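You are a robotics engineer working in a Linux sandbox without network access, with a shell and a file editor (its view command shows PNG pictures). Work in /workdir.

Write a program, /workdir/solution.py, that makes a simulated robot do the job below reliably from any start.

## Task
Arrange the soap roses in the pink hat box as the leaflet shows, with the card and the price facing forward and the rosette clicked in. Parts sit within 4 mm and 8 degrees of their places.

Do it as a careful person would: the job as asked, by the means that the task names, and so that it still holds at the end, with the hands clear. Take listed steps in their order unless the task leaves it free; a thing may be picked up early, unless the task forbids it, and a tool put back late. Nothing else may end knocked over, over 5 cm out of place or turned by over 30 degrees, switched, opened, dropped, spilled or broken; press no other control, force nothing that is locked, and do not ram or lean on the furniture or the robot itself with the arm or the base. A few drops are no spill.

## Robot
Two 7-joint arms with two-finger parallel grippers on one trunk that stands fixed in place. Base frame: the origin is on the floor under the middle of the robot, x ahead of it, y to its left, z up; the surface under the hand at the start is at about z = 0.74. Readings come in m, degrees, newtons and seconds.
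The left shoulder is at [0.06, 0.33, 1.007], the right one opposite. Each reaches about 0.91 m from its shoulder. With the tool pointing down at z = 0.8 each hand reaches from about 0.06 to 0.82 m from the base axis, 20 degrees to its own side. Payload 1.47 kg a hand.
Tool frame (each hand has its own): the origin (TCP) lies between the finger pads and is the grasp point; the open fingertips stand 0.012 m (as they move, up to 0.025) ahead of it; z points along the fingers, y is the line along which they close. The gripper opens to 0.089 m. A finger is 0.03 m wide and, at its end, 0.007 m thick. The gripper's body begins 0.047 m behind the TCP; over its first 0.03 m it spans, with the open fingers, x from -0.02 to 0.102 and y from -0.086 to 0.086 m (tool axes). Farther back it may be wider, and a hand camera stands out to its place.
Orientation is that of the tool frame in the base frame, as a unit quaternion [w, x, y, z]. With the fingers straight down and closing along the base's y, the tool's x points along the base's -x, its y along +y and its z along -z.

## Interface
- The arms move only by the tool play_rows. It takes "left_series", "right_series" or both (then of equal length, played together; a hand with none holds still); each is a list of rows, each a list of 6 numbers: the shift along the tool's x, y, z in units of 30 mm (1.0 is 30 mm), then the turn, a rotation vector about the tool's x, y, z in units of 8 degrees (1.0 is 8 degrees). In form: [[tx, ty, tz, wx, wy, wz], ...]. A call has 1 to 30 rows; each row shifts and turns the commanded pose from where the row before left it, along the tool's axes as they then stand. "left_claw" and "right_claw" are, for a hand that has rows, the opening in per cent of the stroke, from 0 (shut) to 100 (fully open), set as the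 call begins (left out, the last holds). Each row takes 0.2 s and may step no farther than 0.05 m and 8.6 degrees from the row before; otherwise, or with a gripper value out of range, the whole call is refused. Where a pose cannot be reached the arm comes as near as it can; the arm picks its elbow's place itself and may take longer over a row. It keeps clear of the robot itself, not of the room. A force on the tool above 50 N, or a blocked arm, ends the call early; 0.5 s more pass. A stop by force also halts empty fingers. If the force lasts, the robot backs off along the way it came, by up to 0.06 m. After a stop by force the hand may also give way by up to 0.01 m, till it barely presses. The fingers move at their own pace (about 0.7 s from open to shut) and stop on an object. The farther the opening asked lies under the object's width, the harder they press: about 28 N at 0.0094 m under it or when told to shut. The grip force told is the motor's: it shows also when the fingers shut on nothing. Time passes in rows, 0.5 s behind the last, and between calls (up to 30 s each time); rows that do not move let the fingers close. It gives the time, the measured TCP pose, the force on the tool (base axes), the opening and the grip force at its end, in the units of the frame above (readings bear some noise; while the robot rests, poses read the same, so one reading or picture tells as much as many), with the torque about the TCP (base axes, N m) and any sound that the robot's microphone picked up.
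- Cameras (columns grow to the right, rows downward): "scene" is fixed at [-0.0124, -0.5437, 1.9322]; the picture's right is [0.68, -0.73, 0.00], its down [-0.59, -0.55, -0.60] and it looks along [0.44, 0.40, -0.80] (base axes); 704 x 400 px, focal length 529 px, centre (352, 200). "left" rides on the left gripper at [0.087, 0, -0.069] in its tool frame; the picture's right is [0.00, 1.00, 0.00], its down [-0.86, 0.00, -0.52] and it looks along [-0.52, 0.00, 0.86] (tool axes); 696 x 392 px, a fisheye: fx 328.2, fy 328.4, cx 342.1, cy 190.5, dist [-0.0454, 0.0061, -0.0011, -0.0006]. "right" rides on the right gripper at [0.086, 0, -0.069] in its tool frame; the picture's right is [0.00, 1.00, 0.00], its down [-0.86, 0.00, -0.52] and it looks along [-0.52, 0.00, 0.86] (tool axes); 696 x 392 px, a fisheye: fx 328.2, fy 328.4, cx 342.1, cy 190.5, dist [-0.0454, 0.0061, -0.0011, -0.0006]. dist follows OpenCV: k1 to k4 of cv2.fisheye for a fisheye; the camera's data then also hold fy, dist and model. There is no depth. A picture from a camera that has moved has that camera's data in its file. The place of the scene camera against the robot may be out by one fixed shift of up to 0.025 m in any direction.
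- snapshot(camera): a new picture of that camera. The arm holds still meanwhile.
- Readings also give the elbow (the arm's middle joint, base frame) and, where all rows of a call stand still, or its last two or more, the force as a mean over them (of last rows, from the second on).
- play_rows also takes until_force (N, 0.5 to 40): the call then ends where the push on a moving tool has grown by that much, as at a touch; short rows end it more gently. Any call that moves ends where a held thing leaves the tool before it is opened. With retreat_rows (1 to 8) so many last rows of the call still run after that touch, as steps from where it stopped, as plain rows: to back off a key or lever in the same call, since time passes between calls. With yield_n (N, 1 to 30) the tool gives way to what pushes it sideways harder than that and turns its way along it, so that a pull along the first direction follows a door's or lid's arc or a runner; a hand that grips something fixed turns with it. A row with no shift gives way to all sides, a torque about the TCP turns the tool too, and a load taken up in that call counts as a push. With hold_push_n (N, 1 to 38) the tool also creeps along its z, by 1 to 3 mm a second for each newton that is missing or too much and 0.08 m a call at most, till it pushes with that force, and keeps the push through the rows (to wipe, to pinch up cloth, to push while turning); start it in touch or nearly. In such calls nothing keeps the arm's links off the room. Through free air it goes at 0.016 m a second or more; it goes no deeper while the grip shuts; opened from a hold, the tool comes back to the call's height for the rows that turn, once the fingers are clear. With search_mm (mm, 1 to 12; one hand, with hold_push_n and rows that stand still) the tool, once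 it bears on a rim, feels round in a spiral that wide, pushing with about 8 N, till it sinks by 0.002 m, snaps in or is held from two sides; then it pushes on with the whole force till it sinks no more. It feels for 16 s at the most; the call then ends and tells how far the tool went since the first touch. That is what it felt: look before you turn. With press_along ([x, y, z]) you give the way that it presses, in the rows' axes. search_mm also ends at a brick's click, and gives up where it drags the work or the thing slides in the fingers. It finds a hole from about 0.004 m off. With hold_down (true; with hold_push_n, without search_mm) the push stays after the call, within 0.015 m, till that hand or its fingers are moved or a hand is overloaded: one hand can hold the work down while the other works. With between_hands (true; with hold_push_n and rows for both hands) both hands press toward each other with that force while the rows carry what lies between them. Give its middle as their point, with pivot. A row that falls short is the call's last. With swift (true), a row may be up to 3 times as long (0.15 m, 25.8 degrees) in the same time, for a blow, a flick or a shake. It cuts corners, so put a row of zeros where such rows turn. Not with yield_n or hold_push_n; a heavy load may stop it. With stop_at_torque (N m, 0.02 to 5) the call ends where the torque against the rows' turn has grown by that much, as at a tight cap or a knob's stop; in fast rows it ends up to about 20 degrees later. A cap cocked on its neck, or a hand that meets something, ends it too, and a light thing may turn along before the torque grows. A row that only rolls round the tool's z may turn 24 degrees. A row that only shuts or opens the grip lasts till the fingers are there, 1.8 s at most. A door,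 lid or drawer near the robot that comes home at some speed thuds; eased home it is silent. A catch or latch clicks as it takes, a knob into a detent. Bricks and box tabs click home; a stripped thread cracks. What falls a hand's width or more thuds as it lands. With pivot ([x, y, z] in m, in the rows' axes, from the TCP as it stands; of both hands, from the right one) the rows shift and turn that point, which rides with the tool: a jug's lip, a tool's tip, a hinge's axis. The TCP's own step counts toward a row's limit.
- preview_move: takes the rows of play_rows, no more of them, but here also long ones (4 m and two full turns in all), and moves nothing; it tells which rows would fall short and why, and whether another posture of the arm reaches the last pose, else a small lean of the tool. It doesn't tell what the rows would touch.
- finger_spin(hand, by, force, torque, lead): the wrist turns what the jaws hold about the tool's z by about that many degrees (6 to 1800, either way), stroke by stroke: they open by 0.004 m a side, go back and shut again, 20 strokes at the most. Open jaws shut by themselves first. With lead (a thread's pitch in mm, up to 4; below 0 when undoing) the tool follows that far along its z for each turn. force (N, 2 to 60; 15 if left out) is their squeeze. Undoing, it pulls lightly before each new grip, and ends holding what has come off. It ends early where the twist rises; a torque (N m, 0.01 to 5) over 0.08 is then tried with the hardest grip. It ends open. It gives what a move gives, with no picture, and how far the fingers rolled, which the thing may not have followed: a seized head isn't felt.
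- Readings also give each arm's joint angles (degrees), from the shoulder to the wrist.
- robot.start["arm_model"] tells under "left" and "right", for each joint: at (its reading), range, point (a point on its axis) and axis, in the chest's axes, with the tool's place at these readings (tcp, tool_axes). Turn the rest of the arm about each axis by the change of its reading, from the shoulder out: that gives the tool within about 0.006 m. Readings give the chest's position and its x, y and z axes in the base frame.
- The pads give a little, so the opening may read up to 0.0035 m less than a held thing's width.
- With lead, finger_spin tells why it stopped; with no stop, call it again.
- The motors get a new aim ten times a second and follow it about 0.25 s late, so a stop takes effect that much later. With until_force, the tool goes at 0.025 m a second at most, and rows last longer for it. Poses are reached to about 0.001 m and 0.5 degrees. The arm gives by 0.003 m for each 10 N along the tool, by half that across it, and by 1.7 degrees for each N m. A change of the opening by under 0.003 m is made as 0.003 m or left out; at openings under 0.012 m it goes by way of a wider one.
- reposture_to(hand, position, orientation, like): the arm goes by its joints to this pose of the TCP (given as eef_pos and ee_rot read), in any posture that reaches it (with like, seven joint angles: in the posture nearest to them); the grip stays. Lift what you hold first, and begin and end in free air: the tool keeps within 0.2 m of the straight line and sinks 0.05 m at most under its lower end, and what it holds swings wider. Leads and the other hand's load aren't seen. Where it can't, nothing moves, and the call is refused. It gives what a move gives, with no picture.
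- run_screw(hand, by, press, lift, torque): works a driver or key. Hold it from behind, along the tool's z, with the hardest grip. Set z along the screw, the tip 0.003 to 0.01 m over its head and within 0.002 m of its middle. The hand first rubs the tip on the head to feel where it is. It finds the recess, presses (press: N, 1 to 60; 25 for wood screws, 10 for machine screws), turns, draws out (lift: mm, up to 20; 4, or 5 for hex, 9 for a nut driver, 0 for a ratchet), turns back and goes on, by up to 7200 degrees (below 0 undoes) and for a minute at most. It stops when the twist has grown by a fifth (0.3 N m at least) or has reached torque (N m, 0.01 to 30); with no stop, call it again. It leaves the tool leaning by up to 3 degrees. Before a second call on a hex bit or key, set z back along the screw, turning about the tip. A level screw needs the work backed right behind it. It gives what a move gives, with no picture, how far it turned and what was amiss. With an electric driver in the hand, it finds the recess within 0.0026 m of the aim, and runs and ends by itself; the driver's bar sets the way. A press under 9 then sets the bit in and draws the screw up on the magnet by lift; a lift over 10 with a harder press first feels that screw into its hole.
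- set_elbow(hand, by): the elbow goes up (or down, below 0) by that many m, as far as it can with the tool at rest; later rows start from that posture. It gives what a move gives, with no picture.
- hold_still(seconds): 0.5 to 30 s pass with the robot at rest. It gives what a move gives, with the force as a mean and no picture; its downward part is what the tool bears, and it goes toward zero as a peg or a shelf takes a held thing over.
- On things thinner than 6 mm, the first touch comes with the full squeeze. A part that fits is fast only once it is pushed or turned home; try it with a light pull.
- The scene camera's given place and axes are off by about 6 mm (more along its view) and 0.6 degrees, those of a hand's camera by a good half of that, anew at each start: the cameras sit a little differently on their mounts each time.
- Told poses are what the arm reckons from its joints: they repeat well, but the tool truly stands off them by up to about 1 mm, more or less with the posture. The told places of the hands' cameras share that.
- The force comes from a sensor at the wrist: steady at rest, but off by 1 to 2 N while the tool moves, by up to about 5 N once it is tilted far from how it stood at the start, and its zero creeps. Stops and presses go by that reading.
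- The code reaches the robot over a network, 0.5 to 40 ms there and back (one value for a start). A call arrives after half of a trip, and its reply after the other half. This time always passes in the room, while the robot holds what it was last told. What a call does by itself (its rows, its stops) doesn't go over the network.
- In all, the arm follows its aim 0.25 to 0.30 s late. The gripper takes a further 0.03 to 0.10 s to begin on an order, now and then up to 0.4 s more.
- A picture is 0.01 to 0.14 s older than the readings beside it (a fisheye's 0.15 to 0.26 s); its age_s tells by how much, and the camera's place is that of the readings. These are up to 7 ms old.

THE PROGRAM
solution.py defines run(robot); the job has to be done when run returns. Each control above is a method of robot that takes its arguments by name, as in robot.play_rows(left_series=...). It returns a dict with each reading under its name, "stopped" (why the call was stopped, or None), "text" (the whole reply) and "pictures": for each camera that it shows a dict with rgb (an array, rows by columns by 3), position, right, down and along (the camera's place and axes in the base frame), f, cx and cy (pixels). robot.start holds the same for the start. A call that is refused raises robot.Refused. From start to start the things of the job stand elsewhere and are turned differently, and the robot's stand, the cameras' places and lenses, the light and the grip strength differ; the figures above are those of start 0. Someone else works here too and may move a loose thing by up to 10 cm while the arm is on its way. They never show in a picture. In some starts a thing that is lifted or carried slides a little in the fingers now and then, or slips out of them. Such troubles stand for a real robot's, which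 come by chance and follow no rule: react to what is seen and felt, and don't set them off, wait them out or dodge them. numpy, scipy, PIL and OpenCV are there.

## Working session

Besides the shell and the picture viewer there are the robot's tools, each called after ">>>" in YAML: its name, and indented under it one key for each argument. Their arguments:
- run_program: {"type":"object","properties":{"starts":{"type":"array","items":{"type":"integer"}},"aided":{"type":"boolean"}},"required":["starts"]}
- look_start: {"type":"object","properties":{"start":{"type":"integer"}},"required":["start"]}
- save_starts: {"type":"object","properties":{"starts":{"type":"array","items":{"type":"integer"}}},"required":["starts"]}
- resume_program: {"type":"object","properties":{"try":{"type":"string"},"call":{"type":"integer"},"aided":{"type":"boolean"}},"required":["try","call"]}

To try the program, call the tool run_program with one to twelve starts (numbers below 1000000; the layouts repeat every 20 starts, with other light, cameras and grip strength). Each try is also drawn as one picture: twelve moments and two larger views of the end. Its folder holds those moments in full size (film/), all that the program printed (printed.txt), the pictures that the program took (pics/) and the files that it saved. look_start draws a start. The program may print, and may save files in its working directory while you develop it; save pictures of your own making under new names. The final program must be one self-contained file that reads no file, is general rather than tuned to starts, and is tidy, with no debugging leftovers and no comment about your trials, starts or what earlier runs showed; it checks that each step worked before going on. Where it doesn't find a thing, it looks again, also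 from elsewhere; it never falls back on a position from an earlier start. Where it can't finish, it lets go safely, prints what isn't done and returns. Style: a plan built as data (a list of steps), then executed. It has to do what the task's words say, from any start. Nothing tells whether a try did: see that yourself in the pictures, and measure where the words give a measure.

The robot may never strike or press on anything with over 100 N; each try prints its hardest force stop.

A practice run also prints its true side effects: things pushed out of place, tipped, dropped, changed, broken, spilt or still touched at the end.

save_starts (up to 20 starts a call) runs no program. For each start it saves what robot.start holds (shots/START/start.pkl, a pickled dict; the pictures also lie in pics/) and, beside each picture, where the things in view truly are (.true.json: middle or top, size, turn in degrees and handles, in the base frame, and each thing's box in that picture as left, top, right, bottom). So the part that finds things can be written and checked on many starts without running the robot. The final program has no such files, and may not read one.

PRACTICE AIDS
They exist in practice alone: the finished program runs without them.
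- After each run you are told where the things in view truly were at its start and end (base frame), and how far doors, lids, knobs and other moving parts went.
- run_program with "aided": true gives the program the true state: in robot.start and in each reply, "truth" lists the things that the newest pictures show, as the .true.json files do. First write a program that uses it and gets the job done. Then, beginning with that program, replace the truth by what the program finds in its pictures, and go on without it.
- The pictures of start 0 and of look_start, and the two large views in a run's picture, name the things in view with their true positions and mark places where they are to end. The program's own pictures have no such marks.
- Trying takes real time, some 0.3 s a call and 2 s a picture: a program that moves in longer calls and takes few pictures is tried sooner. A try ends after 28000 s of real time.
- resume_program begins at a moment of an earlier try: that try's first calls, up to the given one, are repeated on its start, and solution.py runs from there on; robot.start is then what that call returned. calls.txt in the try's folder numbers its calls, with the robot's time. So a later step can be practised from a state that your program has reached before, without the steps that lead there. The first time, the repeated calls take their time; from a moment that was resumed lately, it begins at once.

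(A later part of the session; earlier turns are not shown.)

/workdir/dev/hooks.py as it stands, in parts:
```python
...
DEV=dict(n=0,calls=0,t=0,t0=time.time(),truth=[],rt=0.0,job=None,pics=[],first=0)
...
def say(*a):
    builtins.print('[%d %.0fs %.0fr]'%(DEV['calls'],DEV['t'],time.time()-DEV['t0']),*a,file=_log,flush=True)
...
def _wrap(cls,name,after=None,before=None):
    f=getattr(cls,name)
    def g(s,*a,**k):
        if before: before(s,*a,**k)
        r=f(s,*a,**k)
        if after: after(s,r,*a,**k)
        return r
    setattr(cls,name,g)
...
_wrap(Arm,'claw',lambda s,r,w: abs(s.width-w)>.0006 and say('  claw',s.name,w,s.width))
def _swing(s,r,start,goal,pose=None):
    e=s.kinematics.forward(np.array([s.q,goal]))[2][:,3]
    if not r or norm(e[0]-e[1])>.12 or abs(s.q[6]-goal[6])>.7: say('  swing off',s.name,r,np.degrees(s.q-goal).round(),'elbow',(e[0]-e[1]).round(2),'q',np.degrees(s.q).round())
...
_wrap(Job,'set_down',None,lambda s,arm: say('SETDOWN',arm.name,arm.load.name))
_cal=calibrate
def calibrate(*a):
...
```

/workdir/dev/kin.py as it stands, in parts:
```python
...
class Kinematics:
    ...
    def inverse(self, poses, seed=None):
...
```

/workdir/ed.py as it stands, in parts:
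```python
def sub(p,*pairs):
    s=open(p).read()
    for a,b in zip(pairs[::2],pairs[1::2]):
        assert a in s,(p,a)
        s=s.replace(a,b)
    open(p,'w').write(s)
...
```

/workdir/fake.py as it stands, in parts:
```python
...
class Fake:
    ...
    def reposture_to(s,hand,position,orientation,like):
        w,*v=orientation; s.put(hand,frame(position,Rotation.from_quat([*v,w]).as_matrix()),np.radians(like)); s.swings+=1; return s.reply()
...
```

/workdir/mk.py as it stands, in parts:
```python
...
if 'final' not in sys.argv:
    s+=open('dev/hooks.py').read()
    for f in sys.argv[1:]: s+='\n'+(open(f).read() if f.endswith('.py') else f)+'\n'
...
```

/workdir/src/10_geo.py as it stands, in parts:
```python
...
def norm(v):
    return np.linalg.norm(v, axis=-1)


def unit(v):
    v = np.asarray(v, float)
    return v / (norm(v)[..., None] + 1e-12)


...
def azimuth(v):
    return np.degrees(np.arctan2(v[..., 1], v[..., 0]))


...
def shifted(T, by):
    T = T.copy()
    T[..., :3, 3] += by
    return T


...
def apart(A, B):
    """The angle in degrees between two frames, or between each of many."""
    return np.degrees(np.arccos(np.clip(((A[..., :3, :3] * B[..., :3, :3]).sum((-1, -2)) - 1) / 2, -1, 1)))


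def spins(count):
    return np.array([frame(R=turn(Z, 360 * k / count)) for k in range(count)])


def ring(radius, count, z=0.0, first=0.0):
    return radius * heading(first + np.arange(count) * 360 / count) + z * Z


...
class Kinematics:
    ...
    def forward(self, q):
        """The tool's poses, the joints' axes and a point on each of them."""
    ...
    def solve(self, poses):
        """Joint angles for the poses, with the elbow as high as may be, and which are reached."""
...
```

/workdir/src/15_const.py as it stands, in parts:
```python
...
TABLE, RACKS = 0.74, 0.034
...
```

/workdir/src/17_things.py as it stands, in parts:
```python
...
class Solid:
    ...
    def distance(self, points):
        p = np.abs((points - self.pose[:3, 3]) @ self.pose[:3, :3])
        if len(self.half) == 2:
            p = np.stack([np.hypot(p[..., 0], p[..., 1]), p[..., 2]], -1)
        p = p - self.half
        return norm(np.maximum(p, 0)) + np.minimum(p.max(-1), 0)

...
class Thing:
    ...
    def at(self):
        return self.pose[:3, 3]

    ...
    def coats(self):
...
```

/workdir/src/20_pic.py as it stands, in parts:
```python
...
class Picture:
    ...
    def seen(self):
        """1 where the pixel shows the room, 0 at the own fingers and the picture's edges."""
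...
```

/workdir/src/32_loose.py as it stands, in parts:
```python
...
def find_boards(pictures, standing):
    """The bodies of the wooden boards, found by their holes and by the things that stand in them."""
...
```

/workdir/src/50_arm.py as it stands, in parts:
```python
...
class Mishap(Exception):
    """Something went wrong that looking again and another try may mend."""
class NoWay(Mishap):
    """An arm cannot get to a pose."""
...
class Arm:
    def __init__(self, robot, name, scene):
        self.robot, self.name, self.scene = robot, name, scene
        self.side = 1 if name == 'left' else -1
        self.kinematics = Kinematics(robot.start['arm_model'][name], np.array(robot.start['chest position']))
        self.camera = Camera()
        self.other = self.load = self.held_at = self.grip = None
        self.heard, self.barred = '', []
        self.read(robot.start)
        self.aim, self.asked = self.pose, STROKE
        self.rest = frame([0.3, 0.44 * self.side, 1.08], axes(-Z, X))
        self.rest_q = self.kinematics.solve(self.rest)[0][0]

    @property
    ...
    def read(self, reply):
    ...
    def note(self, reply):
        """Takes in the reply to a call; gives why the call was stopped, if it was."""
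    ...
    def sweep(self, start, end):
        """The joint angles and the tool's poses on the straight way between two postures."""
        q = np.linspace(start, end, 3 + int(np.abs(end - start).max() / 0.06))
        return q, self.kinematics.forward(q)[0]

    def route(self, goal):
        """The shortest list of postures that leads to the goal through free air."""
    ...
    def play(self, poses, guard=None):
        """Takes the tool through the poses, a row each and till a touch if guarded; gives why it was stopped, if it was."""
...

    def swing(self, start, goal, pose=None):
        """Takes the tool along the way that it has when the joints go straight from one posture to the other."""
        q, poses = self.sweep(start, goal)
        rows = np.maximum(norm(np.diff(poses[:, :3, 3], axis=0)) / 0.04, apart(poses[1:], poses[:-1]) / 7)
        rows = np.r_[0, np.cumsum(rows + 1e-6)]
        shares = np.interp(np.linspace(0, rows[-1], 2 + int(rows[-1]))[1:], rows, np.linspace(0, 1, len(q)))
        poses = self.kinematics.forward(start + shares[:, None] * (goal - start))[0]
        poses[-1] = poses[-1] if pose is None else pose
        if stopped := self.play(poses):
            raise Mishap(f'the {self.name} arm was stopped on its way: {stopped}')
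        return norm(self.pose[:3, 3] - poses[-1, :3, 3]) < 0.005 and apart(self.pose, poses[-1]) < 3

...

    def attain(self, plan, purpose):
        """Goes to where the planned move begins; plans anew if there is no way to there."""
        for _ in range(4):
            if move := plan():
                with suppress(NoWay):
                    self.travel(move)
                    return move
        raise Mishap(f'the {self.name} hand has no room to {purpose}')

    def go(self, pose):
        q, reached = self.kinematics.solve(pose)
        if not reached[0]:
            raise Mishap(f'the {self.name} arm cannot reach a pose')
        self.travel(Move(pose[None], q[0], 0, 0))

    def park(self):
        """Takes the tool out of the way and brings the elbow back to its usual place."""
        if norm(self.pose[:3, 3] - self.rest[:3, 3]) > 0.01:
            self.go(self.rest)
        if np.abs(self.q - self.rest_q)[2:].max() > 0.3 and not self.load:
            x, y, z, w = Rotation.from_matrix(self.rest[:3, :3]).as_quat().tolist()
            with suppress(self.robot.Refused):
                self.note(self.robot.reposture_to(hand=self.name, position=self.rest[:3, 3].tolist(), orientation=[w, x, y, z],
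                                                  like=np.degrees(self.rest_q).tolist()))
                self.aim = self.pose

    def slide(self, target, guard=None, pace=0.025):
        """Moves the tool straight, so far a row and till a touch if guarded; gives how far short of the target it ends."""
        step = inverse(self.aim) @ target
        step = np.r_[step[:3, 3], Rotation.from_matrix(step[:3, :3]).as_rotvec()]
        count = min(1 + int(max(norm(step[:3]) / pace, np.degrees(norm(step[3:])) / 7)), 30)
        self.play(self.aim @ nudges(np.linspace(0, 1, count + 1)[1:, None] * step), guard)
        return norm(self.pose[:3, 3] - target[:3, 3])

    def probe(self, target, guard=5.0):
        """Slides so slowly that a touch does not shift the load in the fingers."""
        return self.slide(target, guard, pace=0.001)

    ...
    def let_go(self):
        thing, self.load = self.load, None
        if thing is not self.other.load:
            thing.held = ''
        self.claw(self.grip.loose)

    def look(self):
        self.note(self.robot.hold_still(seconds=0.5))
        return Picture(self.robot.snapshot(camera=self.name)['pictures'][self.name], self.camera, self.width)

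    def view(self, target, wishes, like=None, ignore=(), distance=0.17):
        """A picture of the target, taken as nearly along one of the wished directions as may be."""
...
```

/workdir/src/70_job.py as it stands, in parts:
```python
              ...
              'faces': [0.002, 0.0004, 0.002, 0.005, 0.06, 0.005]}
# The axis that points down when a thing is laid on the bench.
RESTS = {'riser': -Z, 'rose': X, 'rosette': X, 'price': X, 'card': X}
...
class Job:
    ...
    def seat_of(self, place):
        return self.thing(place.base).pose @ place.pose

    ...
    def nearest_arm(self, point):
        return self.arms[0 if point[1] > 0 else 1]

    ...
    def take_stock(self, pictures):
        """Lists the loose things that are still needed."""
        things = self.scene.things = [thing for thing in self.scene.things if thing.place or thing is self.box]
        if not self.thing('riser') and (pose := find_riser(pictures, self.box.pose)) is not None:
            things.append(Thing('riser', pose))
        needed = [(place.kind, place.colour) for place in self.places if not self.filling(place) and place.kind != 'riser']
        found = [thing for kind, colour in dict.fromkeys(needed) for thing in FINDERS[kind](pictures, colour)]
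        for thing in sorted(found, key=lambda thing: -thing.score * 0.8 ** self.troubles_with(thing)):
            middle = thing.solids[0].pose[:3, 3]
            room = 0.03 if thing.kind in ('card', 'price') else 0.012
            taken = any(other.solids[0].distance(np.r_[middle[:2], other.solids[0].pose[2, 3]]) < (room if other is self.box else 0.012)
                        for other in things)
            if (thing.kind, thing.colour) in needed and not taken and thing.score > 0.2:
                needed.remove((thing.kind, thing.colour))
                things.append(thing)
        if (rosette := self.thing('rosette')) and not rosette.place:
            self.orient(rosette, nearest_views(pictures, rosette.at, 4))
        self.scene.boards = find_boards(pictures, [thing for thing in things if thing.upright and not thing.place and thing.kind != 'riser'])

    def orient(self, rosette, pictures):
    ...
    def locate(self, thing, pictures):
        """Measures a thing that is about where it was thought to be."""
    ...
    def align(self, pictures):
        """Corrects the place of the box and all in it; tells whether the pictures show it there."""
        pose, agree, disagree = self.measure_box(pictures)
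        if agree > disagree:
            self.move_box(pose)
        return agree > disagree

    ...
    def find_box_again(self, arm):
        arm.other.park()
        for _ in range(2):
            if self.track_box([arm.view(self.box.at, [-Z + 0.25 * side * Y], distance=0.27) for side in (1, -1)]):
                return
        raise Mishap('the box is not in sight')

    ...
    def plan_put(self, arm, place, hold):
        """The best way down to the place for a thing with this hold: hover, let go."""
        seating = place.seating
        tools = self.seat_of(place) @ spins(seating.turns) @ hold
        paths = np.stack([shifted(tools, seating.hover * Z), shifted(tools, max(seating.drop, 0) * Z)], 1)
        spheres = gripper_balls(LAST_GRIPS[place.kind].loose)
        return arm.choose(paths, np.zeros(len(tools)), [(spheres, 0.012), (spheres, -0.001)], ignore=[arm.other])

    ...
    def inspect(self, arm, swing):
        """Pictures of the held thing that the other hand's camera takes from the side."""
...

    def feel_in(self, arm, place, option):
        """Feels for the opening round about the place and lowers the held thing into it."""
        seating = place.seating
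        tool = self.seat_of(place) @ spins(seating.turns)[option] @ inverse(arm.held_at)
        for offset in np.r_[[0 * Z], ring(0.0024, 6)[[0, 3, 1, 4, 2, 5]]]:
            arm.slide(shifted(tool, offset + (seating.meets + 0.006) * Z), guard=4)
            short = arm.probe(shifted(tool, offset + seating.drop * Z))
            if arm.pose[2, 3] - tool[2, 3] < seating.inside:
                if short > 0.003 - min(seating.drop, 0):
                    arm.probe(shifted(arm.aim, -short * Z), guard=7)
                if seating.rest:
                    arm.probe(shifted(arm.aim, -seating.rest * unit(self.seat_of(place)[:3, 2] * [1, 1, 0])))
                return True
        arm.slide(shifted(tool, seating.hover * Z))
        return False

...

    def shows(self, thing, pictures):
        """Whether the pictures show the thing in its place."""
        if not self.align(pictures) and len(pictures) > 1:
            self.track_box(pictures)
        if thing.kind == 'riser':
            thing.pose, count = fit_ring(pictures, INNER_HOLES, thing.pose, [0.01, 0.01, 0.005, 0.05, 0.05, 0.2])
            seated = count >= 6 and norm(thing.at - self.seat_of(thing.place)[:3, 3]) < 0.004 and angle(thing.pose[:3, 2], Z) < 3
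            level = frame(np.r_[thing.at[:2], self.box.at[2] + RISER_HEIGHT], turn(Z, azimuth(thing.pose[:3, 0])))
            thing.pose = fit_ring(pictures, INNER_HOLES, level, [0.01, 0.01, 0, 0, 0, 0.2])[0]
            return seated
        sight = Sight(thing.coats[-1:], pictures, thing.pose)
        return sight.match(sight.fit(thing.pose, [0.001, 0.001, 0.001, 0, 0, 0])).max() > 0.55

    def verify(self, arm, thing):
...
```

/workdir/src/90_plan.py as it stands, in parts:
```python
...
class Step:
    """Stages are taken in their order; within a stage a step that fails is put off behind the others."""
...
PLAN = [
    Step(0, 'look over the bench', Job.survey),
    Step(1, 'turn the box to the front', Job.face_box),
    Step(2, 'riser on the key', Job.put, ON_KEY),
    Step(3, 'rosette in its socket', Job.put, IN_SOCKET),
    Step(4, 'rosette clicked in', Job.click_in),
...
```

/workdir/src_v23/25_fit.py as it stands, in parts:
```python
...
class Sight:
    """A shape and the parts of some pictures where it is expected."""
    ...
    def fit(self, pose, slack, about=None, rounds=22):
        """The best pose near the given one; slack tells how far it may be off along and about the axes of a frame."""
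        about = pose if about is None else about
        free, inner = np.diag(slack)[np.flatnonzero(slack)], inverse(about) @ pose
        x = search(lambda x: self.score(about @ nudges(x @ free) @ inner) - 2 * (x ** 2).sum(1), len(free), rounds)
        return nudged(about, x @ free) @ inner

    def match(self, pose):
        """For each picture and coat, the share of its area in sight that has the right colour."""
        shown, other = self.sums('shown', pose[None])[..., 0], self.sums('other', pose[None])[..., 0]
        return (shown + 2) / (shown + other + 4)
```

```bash
cd /workdir && cat ed.py && python - <<'EOF'
from ed import *
s=open('src/50_arm.py').read()
a=s.index('    def swing(self, start'); b=s.index('    def attain(')
s=s[:a]+'''    def reposture(self, pose, q):
        x, y, z, w = Rotation.from_matrix(pose[:3, :3]).as_quat().tolist()
        stopped = self.note(self.robot.reposture_to(hand=self.name, position=(pose[:3, 3] - self.camera.shift).tolist(),
                                                    orientation=[w, x, y, z], like=np.degrees(q).tolist()))
        self.aim = self.pose
        return stopped

    def swing(self, goal, pose=None):
        """Goes straight by the joints, in short pieces and by rows where that is refused; tells whether it kept to that way."""
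        q, poses = self.sweep(self.q, goal)
        rows = np.max([norm(np.diff(poses[:, :3, 3], axis=0)) / 0.04, apart(poses[1:], poses[:-1]) / 7,
                       np.abs(np.diff(q, axis=0)).max(1) / 0.12], 0)
        rows = np.r_[0, np.cumsum(rows + 1e-6)]
        shares = np.interp(np.linspace(0, rows[-1], 2 + int(rows[-1]))[1:], rows, np.linspace(0, 1, len(q)))
        q = self.q + shares[:, None] * (goal - self.q)
        poses = self.kinematics.forward(q)[0]
        poses[-1] = poses[-1] if pose is None else pose
        for piece in np.array_split(np.arange(len(q)), -(-len(q) // 11)):
            try:
                stopped = self.reposture(poses[piece[-1]], q[piece[-1]])
            except self.robot.Refused:
                stopped = self.play(poses[piece])
            if stopped:
                raise Mishap(f'the {self.name} arm was stopped on its way: {stopped}')
            if np.abs(self.q - q[piece[-1]]).max() > 0.7 or norm(self.pose[:3, 3] - poses[piece[-1], :3, 3]) > 0.006:
                return False
        return apart(self.pose, poses[-1]) < 3

    def travel(self, move):
        """Takes the tool through free air to where the move begins."""
        pose = move.poses[0]
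        if norm(pose[:3, 3] - self.aim[:3, 3]) < 0.025 and apart(pose, self.aim) < 15 and np.abs(move.q - self.q).max() < 1:
            self.slide(pose)
            return
        for _ in range(2):
            if not (way := self.route(move.q)):
                break
            if all(self.swing(q, pose if q is way[-1] else None) for q in way):
                return
        self.barred.append(pose)
        raise NoWay(f'the {self.name} arm found no free way')

'''+s[b:]
a=s.index('    def park(self)'); b=s.index('    def slide(')
s=s[:a]+'''    def park(self):
        """Takes the tool out of the way; if the way there is barred, it first draws back toward its shoulder."""
        if norm(self.pose[:3, 3] - self.rest[:3, 3]) < 0.01:
            return
        try:
            self.go(self.rest)
        except NoWay:
            self.slide(shifted(self.aim, 0.04 * Z), guard=5)
            self.go(self.rest)

'''.replace('it first draws back toward its shoulder','it first rises a little')+s[b:]
s=s.replace("        self.rest_q = self.kinematics.solve(self.rest)[0][0]\n","")
open('src/50_arm.py','w').write(s)

s=open('src/70_job.py').read()
a=s.index('    def feel_in('); b=s.index('    def shows(')
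s=s[:a]+'''    def feel_in(self, arm, place, tool):
        """Lowers the held thing to where the tool has it seated, unless it comes to bear on the opening's rim."""
        seating = place.seating
        arm.slide(shifted(tool, (seating.meets + 0.005) * Z), guard=4)
        arm.aim, unloaded = arm.pose, arm.force
        short = arm.probe(shifted(tool, seating.inside * Z), guard=7)
        if short > 0.003 or (arm.force - unloaded)[2] > 2:
            arm.slide(shifted(tool, (seating.meets + 0.005) * Z))
            return False
        short = arm.probe(shifted(tool, seating.drop * Z))
        if short > 0.003 - min(seating.drop, 0):
            arm.probe(shifted(arm.aim, -short * Z), guard=7)
        if seating.rest:
            arm.probe(shifted(arm.aim, -seating.rest * unit(self.seat_of(place)[:3, 2] * [1, 1, 0])))
        return True

    def seat(self, arm, place):
        """Lowers the held thing into its place and lets go. A rose gives in the fingers, so it is measured anew after each miss."""
        thing, searched = arm.load, False
        for attempt, swing in enumerate((0, 35, -35, 0)):
            arm.other.park()
            move = arm.attain(lambda: self.plan_put(arm, place, inverse(arm.held_at)), f'put the {thing.name} in')
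            pictures = [] if thing.kind == 'riser' else self.inspect(arm, swing)
            searched = not self.align([arm.look()]) and not searched
            if searched:
                self.find_box_again(arm.other)
                continue
            if pictures:
                self.locate(thing, pictures)
            tool = self.seat_of(place) @ spins(place.seating.turns)[move.option] @ inverse(arm.held_at)
            offsets = SEARCH[:1] if thing.kind == 'rose' and attempt < 2 else SEARCH
            if any(self.feel_in(arm, place, shifted(tool, offset)) for offset in offsets):
                arm.let_go()
                thing.pose, thing.place = self.seat_of(place), place
                arm.slide(shifted(arm.aim, 0.06 * Z))
                return thing
            arm.slide(shifted(tool, place.seating.hover * Z))
        raise Mishap(f'the {thing.name} does not go in')

'''+s[b:]
s=s.replace("# The axis that points down when","""# Where an opening is felt for, round the place where it is seen.
SEARCH = np.r_[[0 * Z], ring(0.0026, 6)[[0, 3, 1, 4, 2, 5]]]
# The axis that points down when""")
open('src/70_job.py','w').write(s)
EOF
grep -n "Seating(" src/60_grips.py; grep -h -E "slide (left|right) [57]" runs/023_start5[2346]/log.txt | head -0; for s in 52 53 56; do ./lg.sh 023 $s 130 330 | grep -E "PLAN|slide|stop|shows|!!" | cut -c1-150 | head -32; echo; done
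```

```text
def sub(p,*pairs):
    s=open(p).read()
    for a,b in zip(pairs[::2],pairs[1::2]):
        assert a in s,(p,a)
        s=s.replace(a,b)
    open(p,'w').write(s)
def between(p,a,b,new):
    s=open(p).read(); i=s.index(a); j=s.index(b,i) if b else len(s)
    open(p,'w').write(s[:i]+new+s[j:])
108:ON_KEY = Place('riser', 'box', frame(RISER_HEIGHT * Z), Seating(0.06, 0.010, 0.013, 0.006, 5))
109:IN_SOCKET = Place('rosette', 'box', standing(SOCKET + 0.006 * Z), Seating(0.07, 0.017, 0.007, 0.002))
110:IN_POCKET = Place('price', 'box', standing(POCKET + 0.035 * Z), Seating(0.07, 0.023, 0.010, -0.002))
111:IN_FOAM = [Place('rose', 'box', leaning(hole, 0.024, 0.06), Seating(0.10, 0.024, 0.017, 0.010, 24), ('pink', 'cream')[k % 2])
113:IN_RISER = [Place('rose', 'riser', leaning(hole, 0.018, 0.08), Seating(0.10, 0.018, 0.010, -0.005, 24, 0.002), 'red')
115:IN_TUBE = Place('card', 'riser', standing(0.097 * Z), Seating(0.10, 0.030, 0.015, -0.003))
[131 178s 172r] shows riser 2 True [0.6037 0.0788 0.8389]
[131 178s 172r] PLAN rosette [ 0.1048 -0.0397] (([ 0.5239, -0.3161, 0.7726]), 'lying', 'right', 'post', 0.026, (2.9))
[184 260s 254r] slide left 5.0 to [0.4761 0.1181 0.8436] short 1.2 ang 0.2
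[192 266s 260r] shows rosette 2 True [0.4972 0.1178 0.8217]
[199 279s 274r] stop: play_rows touch snap [0.5, 0.2, -0.2] [-0.1, 0.0, 0.3]
[199 279s 274r] slide left 8 to [0.4997 0.1182 0.8427] short 8.0 ang 0.4
[206 288s 282r] shows rosette 2 True [0.4943 0.1172 0.8218]
[206 288s 283r] PLAN price [0.1 0.0467] (([ 0.56 , -0.2325, 0.805 ]), 'up', 'right', 'faces', 0.016, (0.7))
[232 328s 331r] stop: play_rows touch None [0.1, 0.3, -0.3] [0.0, 0.5, 1.1]
[232 328s 331r] slide right 5.0 to [0.5021 0.0449 0.8645] short 20.2 ang 0.3
[234 334s 340r] stop: play_rows touch None [-0.1, 0.4, -0.2] [-0.1, 0.4, 3.6]
[234 334s 340r] slide right 5.0 to [0.5045 0.0449 0.8645] short 17.5 ang 0.3
[236 340s 350r] stop: play_rows touch None [-0.1, 0.3, 0.0] [0.1, 0.5, 3.8]
[236 340s 350r] slide right 5.0 to [0.4997 0.0449 0.8645] short 14.5 ang 0.3
[238 346s 357r] stop: play_rows touch None [-0.1, 0.3, -0.1] [0.5, 0.8, 1.0]
[238 346s 357r] slide right 5.0 to [0.5033 0.047 0.8645] short 14.5 ang 0.3
[240 354s 369r] slide right 5.0 to [0.5009 0.0428 0.8645] short 5.7 ang 0.4
[241 356s 373r] slide right 7 to [0.5009 0.0428 0.8589] short 8.4 ang 0.4
[243 359s 377r] slide right None to [0.5009 0.0428 0.9189] short 2.1 ang 0.4
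[249 365s 383r] shows price 2 True [0.501 0.0307 0.8509]
[249 365s 384r] PLAN rose cream [-0.08 0. ] (([0.63 , 0.256, 0.789]), 'up', 'left', 'head', 0.056, (0.7))
[272 406s 420r] slide left 5.0 to [0.6789 0.0856 0.8849] short 1.4 ang 0.2
[276 409s 424r] PLAN rose pink [-0.0647 -0.047 ] (([0.698, 0.324, 0.789]), 'up', 'left', 'head', 0.056, (0.1))
[298 444s 458r] slide left 5.0 to [0.6692 0.1316 0.8863] short 1.8 ang 0.2
[302 447s 463r] PLAN rose pink [-0.0647 0.047 ] (([0.4208, 0.0531, 0.759 ]), 'lying', 'right', 'stem', 0.016, (2.2))

[158 178s 180r] PLAN rosette [ 0.1048 -0.0397] (([ 0.317 , -0.1307, 0.7496]), 'up', 'left', 'rim', 0.058, (2.1))
[170 201s 197r] !! rosette in its socket: the rosette is not where it was expected
[208 239s 239r] PLAN rosette [ 0.1048 -0.0397] (([ 0.572 , -0.3708, 0.7733]), 'lying', 'right', 'post', 0.026, (3.6))
[250 304s 306r] stop: play_rows touch None [-1.0, 0.3, 0.4] [-0.1, 0.4, 0.0]
[250 304s 306r] slide left 5.0 to [0.491 0.0813 0.849 ] short 13.4 ang 0.3
[252 308s 310r] stop: play_rows touch None [-0.3, 0.5, 0.6] [0.0, 0.3, 0.0]
[252 308s 310r] slide left 5.0 to [0.4934 0.0813 0.849 ] short 13.6 ang 0.5
[254 312s 315r] stop: play_rows touch None [-0.2, 0.1, 0.6] [0.0, 0.2, -0.1]
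[254 312s 315r] slide left 5.0 to [0.4886 0.0813 0.849 ] short 13.2 ang 0.3
[256 316s 318r] stop: play_rows touch None [-0.5, 0.3, 0.5] [0.0, 0.3, -0.1]
[256 316s 318r] slide left 5.0 to [0.4922 0.0834 0.849 ] short 13.4 ang 0.1
[258 320s 322r] stop: play_rows touch None [-0.3, 0.2, 0.6] [-0.1, 0.4, -0.1]
[258 320s 322r] slide left 5.0 to [0.4898 0.0793 0.849 ] short 13.2 ang 0.1
[260 324s 326r] stop: play_rows touch None [-0.4, 0.7, 1.0] [0.1, 0.3, 0.0]
[260 324s 326r] slide left 5.0 to [0.4898 0.0834 0.849 ] short 13.5 ang 0.6
[262 328s 330r] stop: play_rows touch None [-0.2, 0.3, 0.8] [-0.1, 0.3, -0.1]
[262 328s 330r] slide left 5.0 to [0.4922 0.0793 0.849 ] short 13.3 ang 0.2
[276 349s 354r] stop: play_rows touch None [0.7, 1.2, 0.6] [0.1, 0.3, -0.1]
[276 349s 354r] slide left 5.0 to [0.4908 0.0802 0.8484] short 9.8 ang 0.5
[278 353s 358r] stop: play_rows touch None [-0.6, 0.1, -0.3] [0.1, 0.3, -0.1]
[278 353s 358r] slide left 5.0 to [0.4932 0.0802 0.8484] short 11.4 ang 0.5
[280 358s 364r] stop: play_rows touch None [0.6, 1.3, 1.0] [0.1, 0.4, -0.2]
[280 358s 364r] slide left 5.0 to [0.4884 0.0802 0.8484] short 10.0 ang 0.8
[282 364s 370r] slide left 5.0 to [0.492 0.0823 0.8484] short 2.1 ang 0.9
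[290 373s 378r] shows rosette 2 True [0.5169 0.0761 0.8222]
[298 387s 392r] stop: play_rows touch None [0.4, 0.3, 1.5] [0.2, 0.1, -0.1]
[298 387s 392r] slide left 8 to [0.519 0.0754 0.843 ] short 9.6 ang 0.2
[299 390s 397r] stop: play_rows touch snap [-0.2, 0.9, 1.8] [0.0, 0.0, 0.1]
[299 390s 397r] slide left 15 to [0.519 0.0754 0.836 ] short 15.6 ang 0.2
[306 397s 403r] shows rosette 2 True [0.5135 0.0758 0.8221]
[306 397s 404r] PLAN price [0.1 0.0467] (([ 0.56 , -0.2775, 0.805 ]), 'up', 'right', 'faces', 0.016, (0.6))

[139 177s 177r] PLAN rosette [ 0.1048 -0.0397] (([ 0.4924, -0.2584, 0.788 ]), 'lying', 'right', 'post', 0.026, (2.4))
[180 247s 249r] slide left 5.0 to [0.5106 0.054 0.8481] short 1.3 ang 0.2
[182 249s 250r] slide left None to [0.5106 0.054 0.9081] short 2.1 ang 0.3
[188 256s 256r] shows rosette 2 True [0.5357 0.0562 0.8222]
[196 269s 269r] stop: play_rows touch None [0.3, 0.2, 1.8] [0.0, -0.4, -0.1]
[196 269s 269r] slide left 8 to [0.538 0.056 0.8432] short 9.4 ang 0.2
[197 272s 274r] stop: play_rows touch snap [0.3, 0.1, 1.3] [0.2, -0.1, -0.3]
[197 272s 274r] slide left 15 to [0.538 0.056 0.8362] short 15.3 ang 0.2
[204 280s 281r] shows rosette 2 True [0.5331 0.0559 0.8223]
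[204 280s 282r] PLAN price [0.1 0.0467] (([ 0.5775, -0.3025, 0.805 ]), 'up', 'right', 'faces', 0.016, (0.7))
[230 327s 332r] stop: play_rows touch None [0.1, -0.3, 0.4] [-0.1, -0.3, 0.3]
[230 327s 332r] slide right 5.0 to [ 0.5369 -0.0334 0.8702] short 5.1 ang 0.4
[231 328s 336r] stop: play_rows touch None [0.0, -0.3, 0.4] [-0.3, -0.6, 0.6]
[231 328s 336r] slide right 7 to [ 0.5375 -0.0333 0.8702] short 5.1 ang 0.2
[239 336s 344r] shows price 2 True [ 0.5351 -0.0334 0.8528]
[239 336s 345r] PLAN rose cream [-0.08 0. ] (([0.634, 0.276, 0.789]), 'up', 'left', 'head', 0.056, (1.6))
[261 374s 378r] stop: play_rows touch None [0.0, 0.0, 1.6] [-0.1, -0.1, -0.1]
[261 374s 378r] slide left 5.0 to [0.7158 0.0192 0.883 ] short 15.1 ang 0.4
[263 377s 383r] stop: play_rows touch None [-0.5, 0.2, 2.6] [0.0, -0.2, -0.3]
[263 377s 383r] slide left 5.0 to [0.7182 0.0192 0.883 ] short 14.8 ang 0.4
[265 381s 388r] stop: play_rows touch None [0.0, 0.1, 1.6] [0.0, -0.2, -0.2]
[265 381s 388r] slide left 5.0 to [0.7134 0.0192 0.883 ] short 14.6 ang 0.2
[267 385s 393r] stop: play_rows touch None [-0.3, 0.3, 2.6] [0.1, -0.1, -0.1]
[267 385s 393r] slide left 5.0 to [0.717 0.0213 0.883 ] short 14.0 ang 0.3
[269 389s 398r] stop: play_rows touch None [-0.1, 0.2, 2.8] [0.1, -0.3, -0.3]
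[269 389s 398r] slide left 5.0 to [0.7146 0.0171 0.883 ] short 13.1 ang 0.4
[271 393s 403r] stop: play_rows touch None [-0.5, 0.2, 2.6] [-0.1, -0.2, -0.2]
[271 393s 403r] slide left 5.0 to [0.7146 0.0213 0.883 ] short 12.5 ang 0.5
[273 397s 409r] stop: play_rows touch None [-0.4, 0.3, 2.9] [-0.1, -0.2, -0.1]
[273 397s 409r] slide left 5.0 to [0.717 0.0171 0.883 ] short 11.8 ang 0.3
[283 415s 429r] slide left 5.0 to [0.7138 0.0211 0.8829] short 2.4 ang 0.4
[285 417s 431r] slide left None to [0.7138 0.0211 0.9429] short 2.9 ang 0.2
```

```bash
cd /workdir && python - <<'EOF'
from ed import *
sub('src/50_arm.py',"self.heard, self.barred = '', []","self.heard, self.touched, self.barred = '', False, []",
"""            if stopped:
                break
        return stopped
""","""            if stopped:
                break
        self.touched = bool(stopped)
        return stopped
""")
sub('src/70_job.py',"""        short = arm.probe(shifted(tool, seating.inside * Z), guard=7)
        if short > 0.003 or (arm.force - unloaded)[2] > 2:""","""        arm.probe(shifted(tool, seating.inside * Z), guard=6)
        if arm.touched or (arm.force - unloaded)[2] > 2:""",
"""        return sight.match(sight.fit(thing.pose, [0.001, 0.001, 0.001, 0, 0, 0])).max() > 0.55
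""","""        pose = sight.fit(thing.pose, [0.001, 0.001, 0.001, 0, 0, 0])
        return sight.match(pose).max() > 0.55 and norm(pose[:3, 3] - thing.at) < SEEN_WITHIN[thing.kind]
""",
"# Where an opening is felt for","""# How far from its seat a thing's coloured part may show; what stands in a round hole leans a little.
SEEN_WITHIN = {'rose': 0.014, 'rosette': 0.009, 'price': 0.006, 'card': 0.014}
# Where an opening is felt for""")
sub('dev/hooks.py',"""def _swing(s,r,start,goal,pose=None):""","""def _swing(s,r,goal,pose=None):""",
"""_cal=calibrate""","""_wrap(Job,'feel_in',lambda s,r,arm,place,tool: say('  feel',r,'f',arm.force,'h %.1f'%((arm.pose[2,3]-tool[2,3])*1000)))
def _audit(s):
    if s.holder or not s.box or DEV.get('audited'): return
    DEV['audited']=1
    try:
        arm=s.nearest_arm(s.box.at); arm.other.park(); f,l=s.box.pose[:3,0],s.box.pose[:3,1]
        P=[arm.view(s.box.at+.06*Z+.04*f,[-.8*f+k*.55*l-Z],distance=.22) for k in (1,-1)]+[arm.view(s.box.at+.06*Z,[-Z],distance=.24)]
        cv2.imwrite('audit.jpg',np.vstack([p.rgb[:,100:600,::-1] for p in P]))
        for t in s.scene.things:
            if t.place and t.kind in ('card','price','rosette'):
                seat=s.seat_of(t.place); S=Sight(t.coats[-1:],P,seat); r=S.fit(seat,[.003,.003,.002,.08,.08,.08]); say('AUDIT',t.kind,'off',((r[:3,3]-seat[:3,3])*1000).round(1),'deg',np.degrees(Rotation.from_matrix((inverse(seat)@r)[:3,:3]).as_rotvec()).round(1))
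        say('AUDIT box az %.0f'%azimuth(f),[(t['name'],t['centre'],t['yaw'],t['tilt']) for t in DEV['truth'] if 'rose' not in t['name'] or 'rosette' in t['name']])
    except Mishap as e: say('audit',e)
PLAN.insert(-1,Step(8.5,'audit',_audit))
_cal=calibrate""")
EOF
sed -n 1,200p fake.py | head -80; python mk.py "DEV['keep']=1"
```

```text
"""Offline kinematic dry run of the planner on logged surveys."""
from dv import *
import sys,time,traceback
exec(src())
class Fake:
    class Refused(Exception): pass
    def __init__(s,start):
        s.start=start; s.st={k:v for k,v in start.items() if k.startswith(('left_','right_'))}; s.n=0; s.swings=0
        s.K={h:Kinematics(start['arm_model'][h],np.array(start['chest position'])) for h in ('left','right')}
    def T(s,h):
        w,*v=s.st[h+'_ee_rot']; return frame(s.st[h+'_eef_pos'],Rotation.from_quat([*v,w]).as_matrix())
    def put(s,h,T,q):
        x,y,z,w=Rotation.from_matrix(T[:3,:3]).as_quat(); s.st.update({h+'_eef_pos':T[:3,3],h+'_ee_rot':[w,x,y,z],h+'_joint angles':np.degrees(q)})
    def reply(s): s.n+=1; return dict(s.st,stopped=None,heard='snap')
    def reposture_to(s,hand,position,orientation,like):
        w,*v=orientation; s.put(hand,frame(position,Rotation.from_quat([*v,w]).as_matrix()),np.radians(like)); s.swings+=1; return s.reply()
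    def hold_still(s,seconds): return s.reply()
    def play_rows(s,**a):
        for h in ('left','right'):
            if h+'_series' in a:
                T=s.T(h); q=np.radians(s.st[h+'_joint angles']); assert len(a[h+'_series'])<=30
                for r in np.array(a[h+'_series'],float):
                    T=nudged(T,np.r_[r[:3]*.03,np.radians(r[3:]*8)]); qq,ok=s.K[h].follow(T[None],q[None],steps=8); q=qq[0]
                s.short=getattr(s,'short',0)+(not ok[0])
                s.put(h,T,q)
                if h+'_claw' in a:
                    w=a[h+'_claw']/100*STROKE; s.st[h+'_grip_width']=s.felt if s.felt and w<s.felt else w
        return s.reply()
    felt=0
def setup(s):
    L,P,box,ris=calibrated(s,globals(),('survey',))
    robot=Fake(L['start']); job=Job(robot,[st.place for st in PLAN if st.place])
    job.box=Thing('box',box); job.scene.things=[job.box]; job.take_stock(P); job.scene.learn_heights(P)
    return robot,job,P
def dry(s,verbose=False):
    robot,job,P=setup(s); t0=time.time()
    import types
    def look(self): robot.reply(); robot.reply(); return types.SimpleNamespace(eye=carry(self.pose,CAMERA[:3,3]))
    Arm.look=look
    ins=job.inspect; sep=[]
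    def inspect(arm,sw):
        r=ins(arm,sw); d=[p.eye-arm.load.at for p in r]
        if len(r)>1: sep.append(round(abs(wrap(azimuth(d[0])-azimuth(d[1])))))
        else: sep.append((round(azimuth(d[0])),round(90-angle(d[0],Z))))
        return r
    job.inspect=inspect
    job.measure_box=lambda *a:(job.box.pose,0,0)
    job.locate=job.orient=job.align=job.verify=job.track_box=lambda *a,**k:5
    co=job.close_on
    def close_on(arm,thing,grip,*a,**k):
        robot.felt=np.mean(grip.feels)
        try: return co(arm,thing,grip,*a,**k)
        finally: robot.felt=0
    job.close_on=close_on
    pt=job.plan_transfer; out=[]
    def plan_transfer(place,things):
        r=pt(place,things)
        out.append('NONE' if r is None else '%s%s%s:%.1f'%(r.arm.name[0],r.grip.part[0].upper(),'D'*(r.grip.sits is None and not r.thing.upright)+'T'*(r.grip.sits is not None and r.grip.opened>.03),r.cost)); return r
    job.plan_transfer=plan_transfer
    for a in job.arms: robot.put(a.name,a.rest,a.rest_q); a.read(robot.reply()); a.aim=a.pose
    if abs(wrap(180-azimuth(job.box.pose[:3,0])))>40 and 'turn' not in sys.argv: job.move_box(frame(job.box.at,turn(Z,180)))
    for st in PLAN[1:]:
        try: st.action(job,*[st.place] if st.place else [])
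        except Mishap as e:
            print('  ',s,st.name,e,[ (t.at.round(2),t.pose[:3,2].round(1)) for t in job.scene.things if st.place and not t.place and (t.kind,t.colour)==(st.place.kind,st.place.colour)][:2])
            for arm in job.arms:
                if arm.load and arm.load in job.scene.things: job.scene.things.remove(arm.load)
                arm.load=None
                robot.put(arm.name,arm.rest,arm.kinematics.solve(arm.rest)[0][0]); arm.read(robot.reply()); arm.aim=arm.pose
    print(s,' '.join(out),'calls',robot.n,'short',robot.short,'sep',*sep,'%.0fs'%(time.time()-t0),flush=True)
    return job
if __name__=='__main__':
    for s in map(int,filter(str.isdigit,sys.argv[1:])): dry(s)
2047 lines
```

```bash
cd /workdir && python - <<'EOF'
from ed import *
sub('src/70_job.py',"""        for thing in sorted(found, key=""","""        self.scene.boards = find_boards(pictures, [thing for thing in found if thing.upright and thing.score > 0.35])
        for thing in found:
            if thing.upright and not any(part.distance(np.r_[thing.at[:2], TABLE]) < 0.005 for part in self.scene.boards):
                thing.score /= 2
        for thing in sorted(found, key=""",
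"""        self.scene.boards = find_boards(pictures, [thing for thing in things if thing.upright and not thing.place and thing.kind != 'riser'])
""","")
sub('fake.py',"a.rest_q)","a.kinematics.solve(a.rest)[0][0])","robot.short","getattr(robot,'short',0),'swings',robot.swings")
EOF
(python fake.py 21 38 > a.txt 2>&1 &) ; python fake.py 27 30 > b.txt 2>&1; sleep 5; cat a.txt b.txt | cut -c1-400
```

```text
   21 pink rose in outer hole 5 the right hand has no room to look [(array([0.36, 0.16, 0.76]), array([ 0.3, -0.9, -0.1])), (array([ 0.76, -0.35,  0.76]), array([-0.7, -0.7, -0.1]))]
21 rT:0.4 lP:2.4 rF:0.7 lH:0.8 lH:0.7 lH:1.8 rS:2.0 rS:2.1 rS:4.2 rS:2.0 lS:3.0 lS:3.2 rS:2.1 lH:0.5 lH:0.6 lH:0.3 lS:1.9 lS:2.9 rF:1.2 calls 788 short 0 swings 334 sep 30 (180, 37) 90 89 60 60 90 60 60 60 91 89 90 59 59 60 (30, 37) 62s
   38 cream rose in outer hole 2 no hand can bring it there [(array([0.93, 0.37, 0.75]), array([ 0.2,  0.9, -0.2]))]
   38 red rose in inner hole 2 the right arm found no free way [(array([ 0.62, -0.08,  0.96]), array([ 0. ,  0.1, -1. ])), (array([0.7 , 0.42, 0.76]), array([-0.5, -0.9, -0.1]))]
38 lT:0.5 lP:3.5 rF:0.8 lH:1.6 lH:1.5 lH:3.1 rS:2.2 lS:2.2 rS:2.2 rS:2.1 rS:2.0 NONE lS:2.1 lH:0.9 lS:2.5 rS:2.2 rS:2.4 lS:2.1 rF:1.0 calls 802 short 0 swings 358 sep 30 (180, 37) 90 89 90 89 90 60 91 90 60 59 89 90 91 (60, 38) 65s
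27 lT:0.4 rP:2.5 rF:0.8 lH:0.8 lH:0.1 lS:2.4 lH:0.4 rS:2.3 rS:2.1 rS:2.0 lS:2.0 lS:2.0 rS:2.5 lH:0.2 rS:2.1 rS:3.1 lS:2.6 lS:3.1 rF:1.2 calls 861 short 0 swings 387 sep 60 (180, 37) 90 60 89 60 90 90 60 60 90 91 89 90 90 90 60 (30, 53) 68s
   30 rosette in its socket the rosette lay badly and was moved to a free spot [(array([ 0.39, -0.16,  0.77]), array([-0.1, -1. ,  0. ]))]
   30 rosette clicked in the rosette is not in its socket []
   30 pink rose in outer hole 1 the pink rose lay badly and was moved to a free spot [(array([0.34, 0.2 , 0.78]), array([-0.7,  0. ,  0.7]))]
30 rT:0.3 rED:12.6 rF:0.6 lH:0.8 lH:0.5 rS:3.3 lH:0.3 lS:2.0 rS:2.0 rS:2.3 lS:2.7 lS:1.9 lCD:14.4 lH:0.7 lH:0.9 rS:2.0 rS:2.0 lS:2.5 rF:1.2 calls 784 short 0 swings 344 sep (180, 37) 90 89 90 60 60 60 90 60 60 89 90 59 91 60 (30, 53) 69s
```

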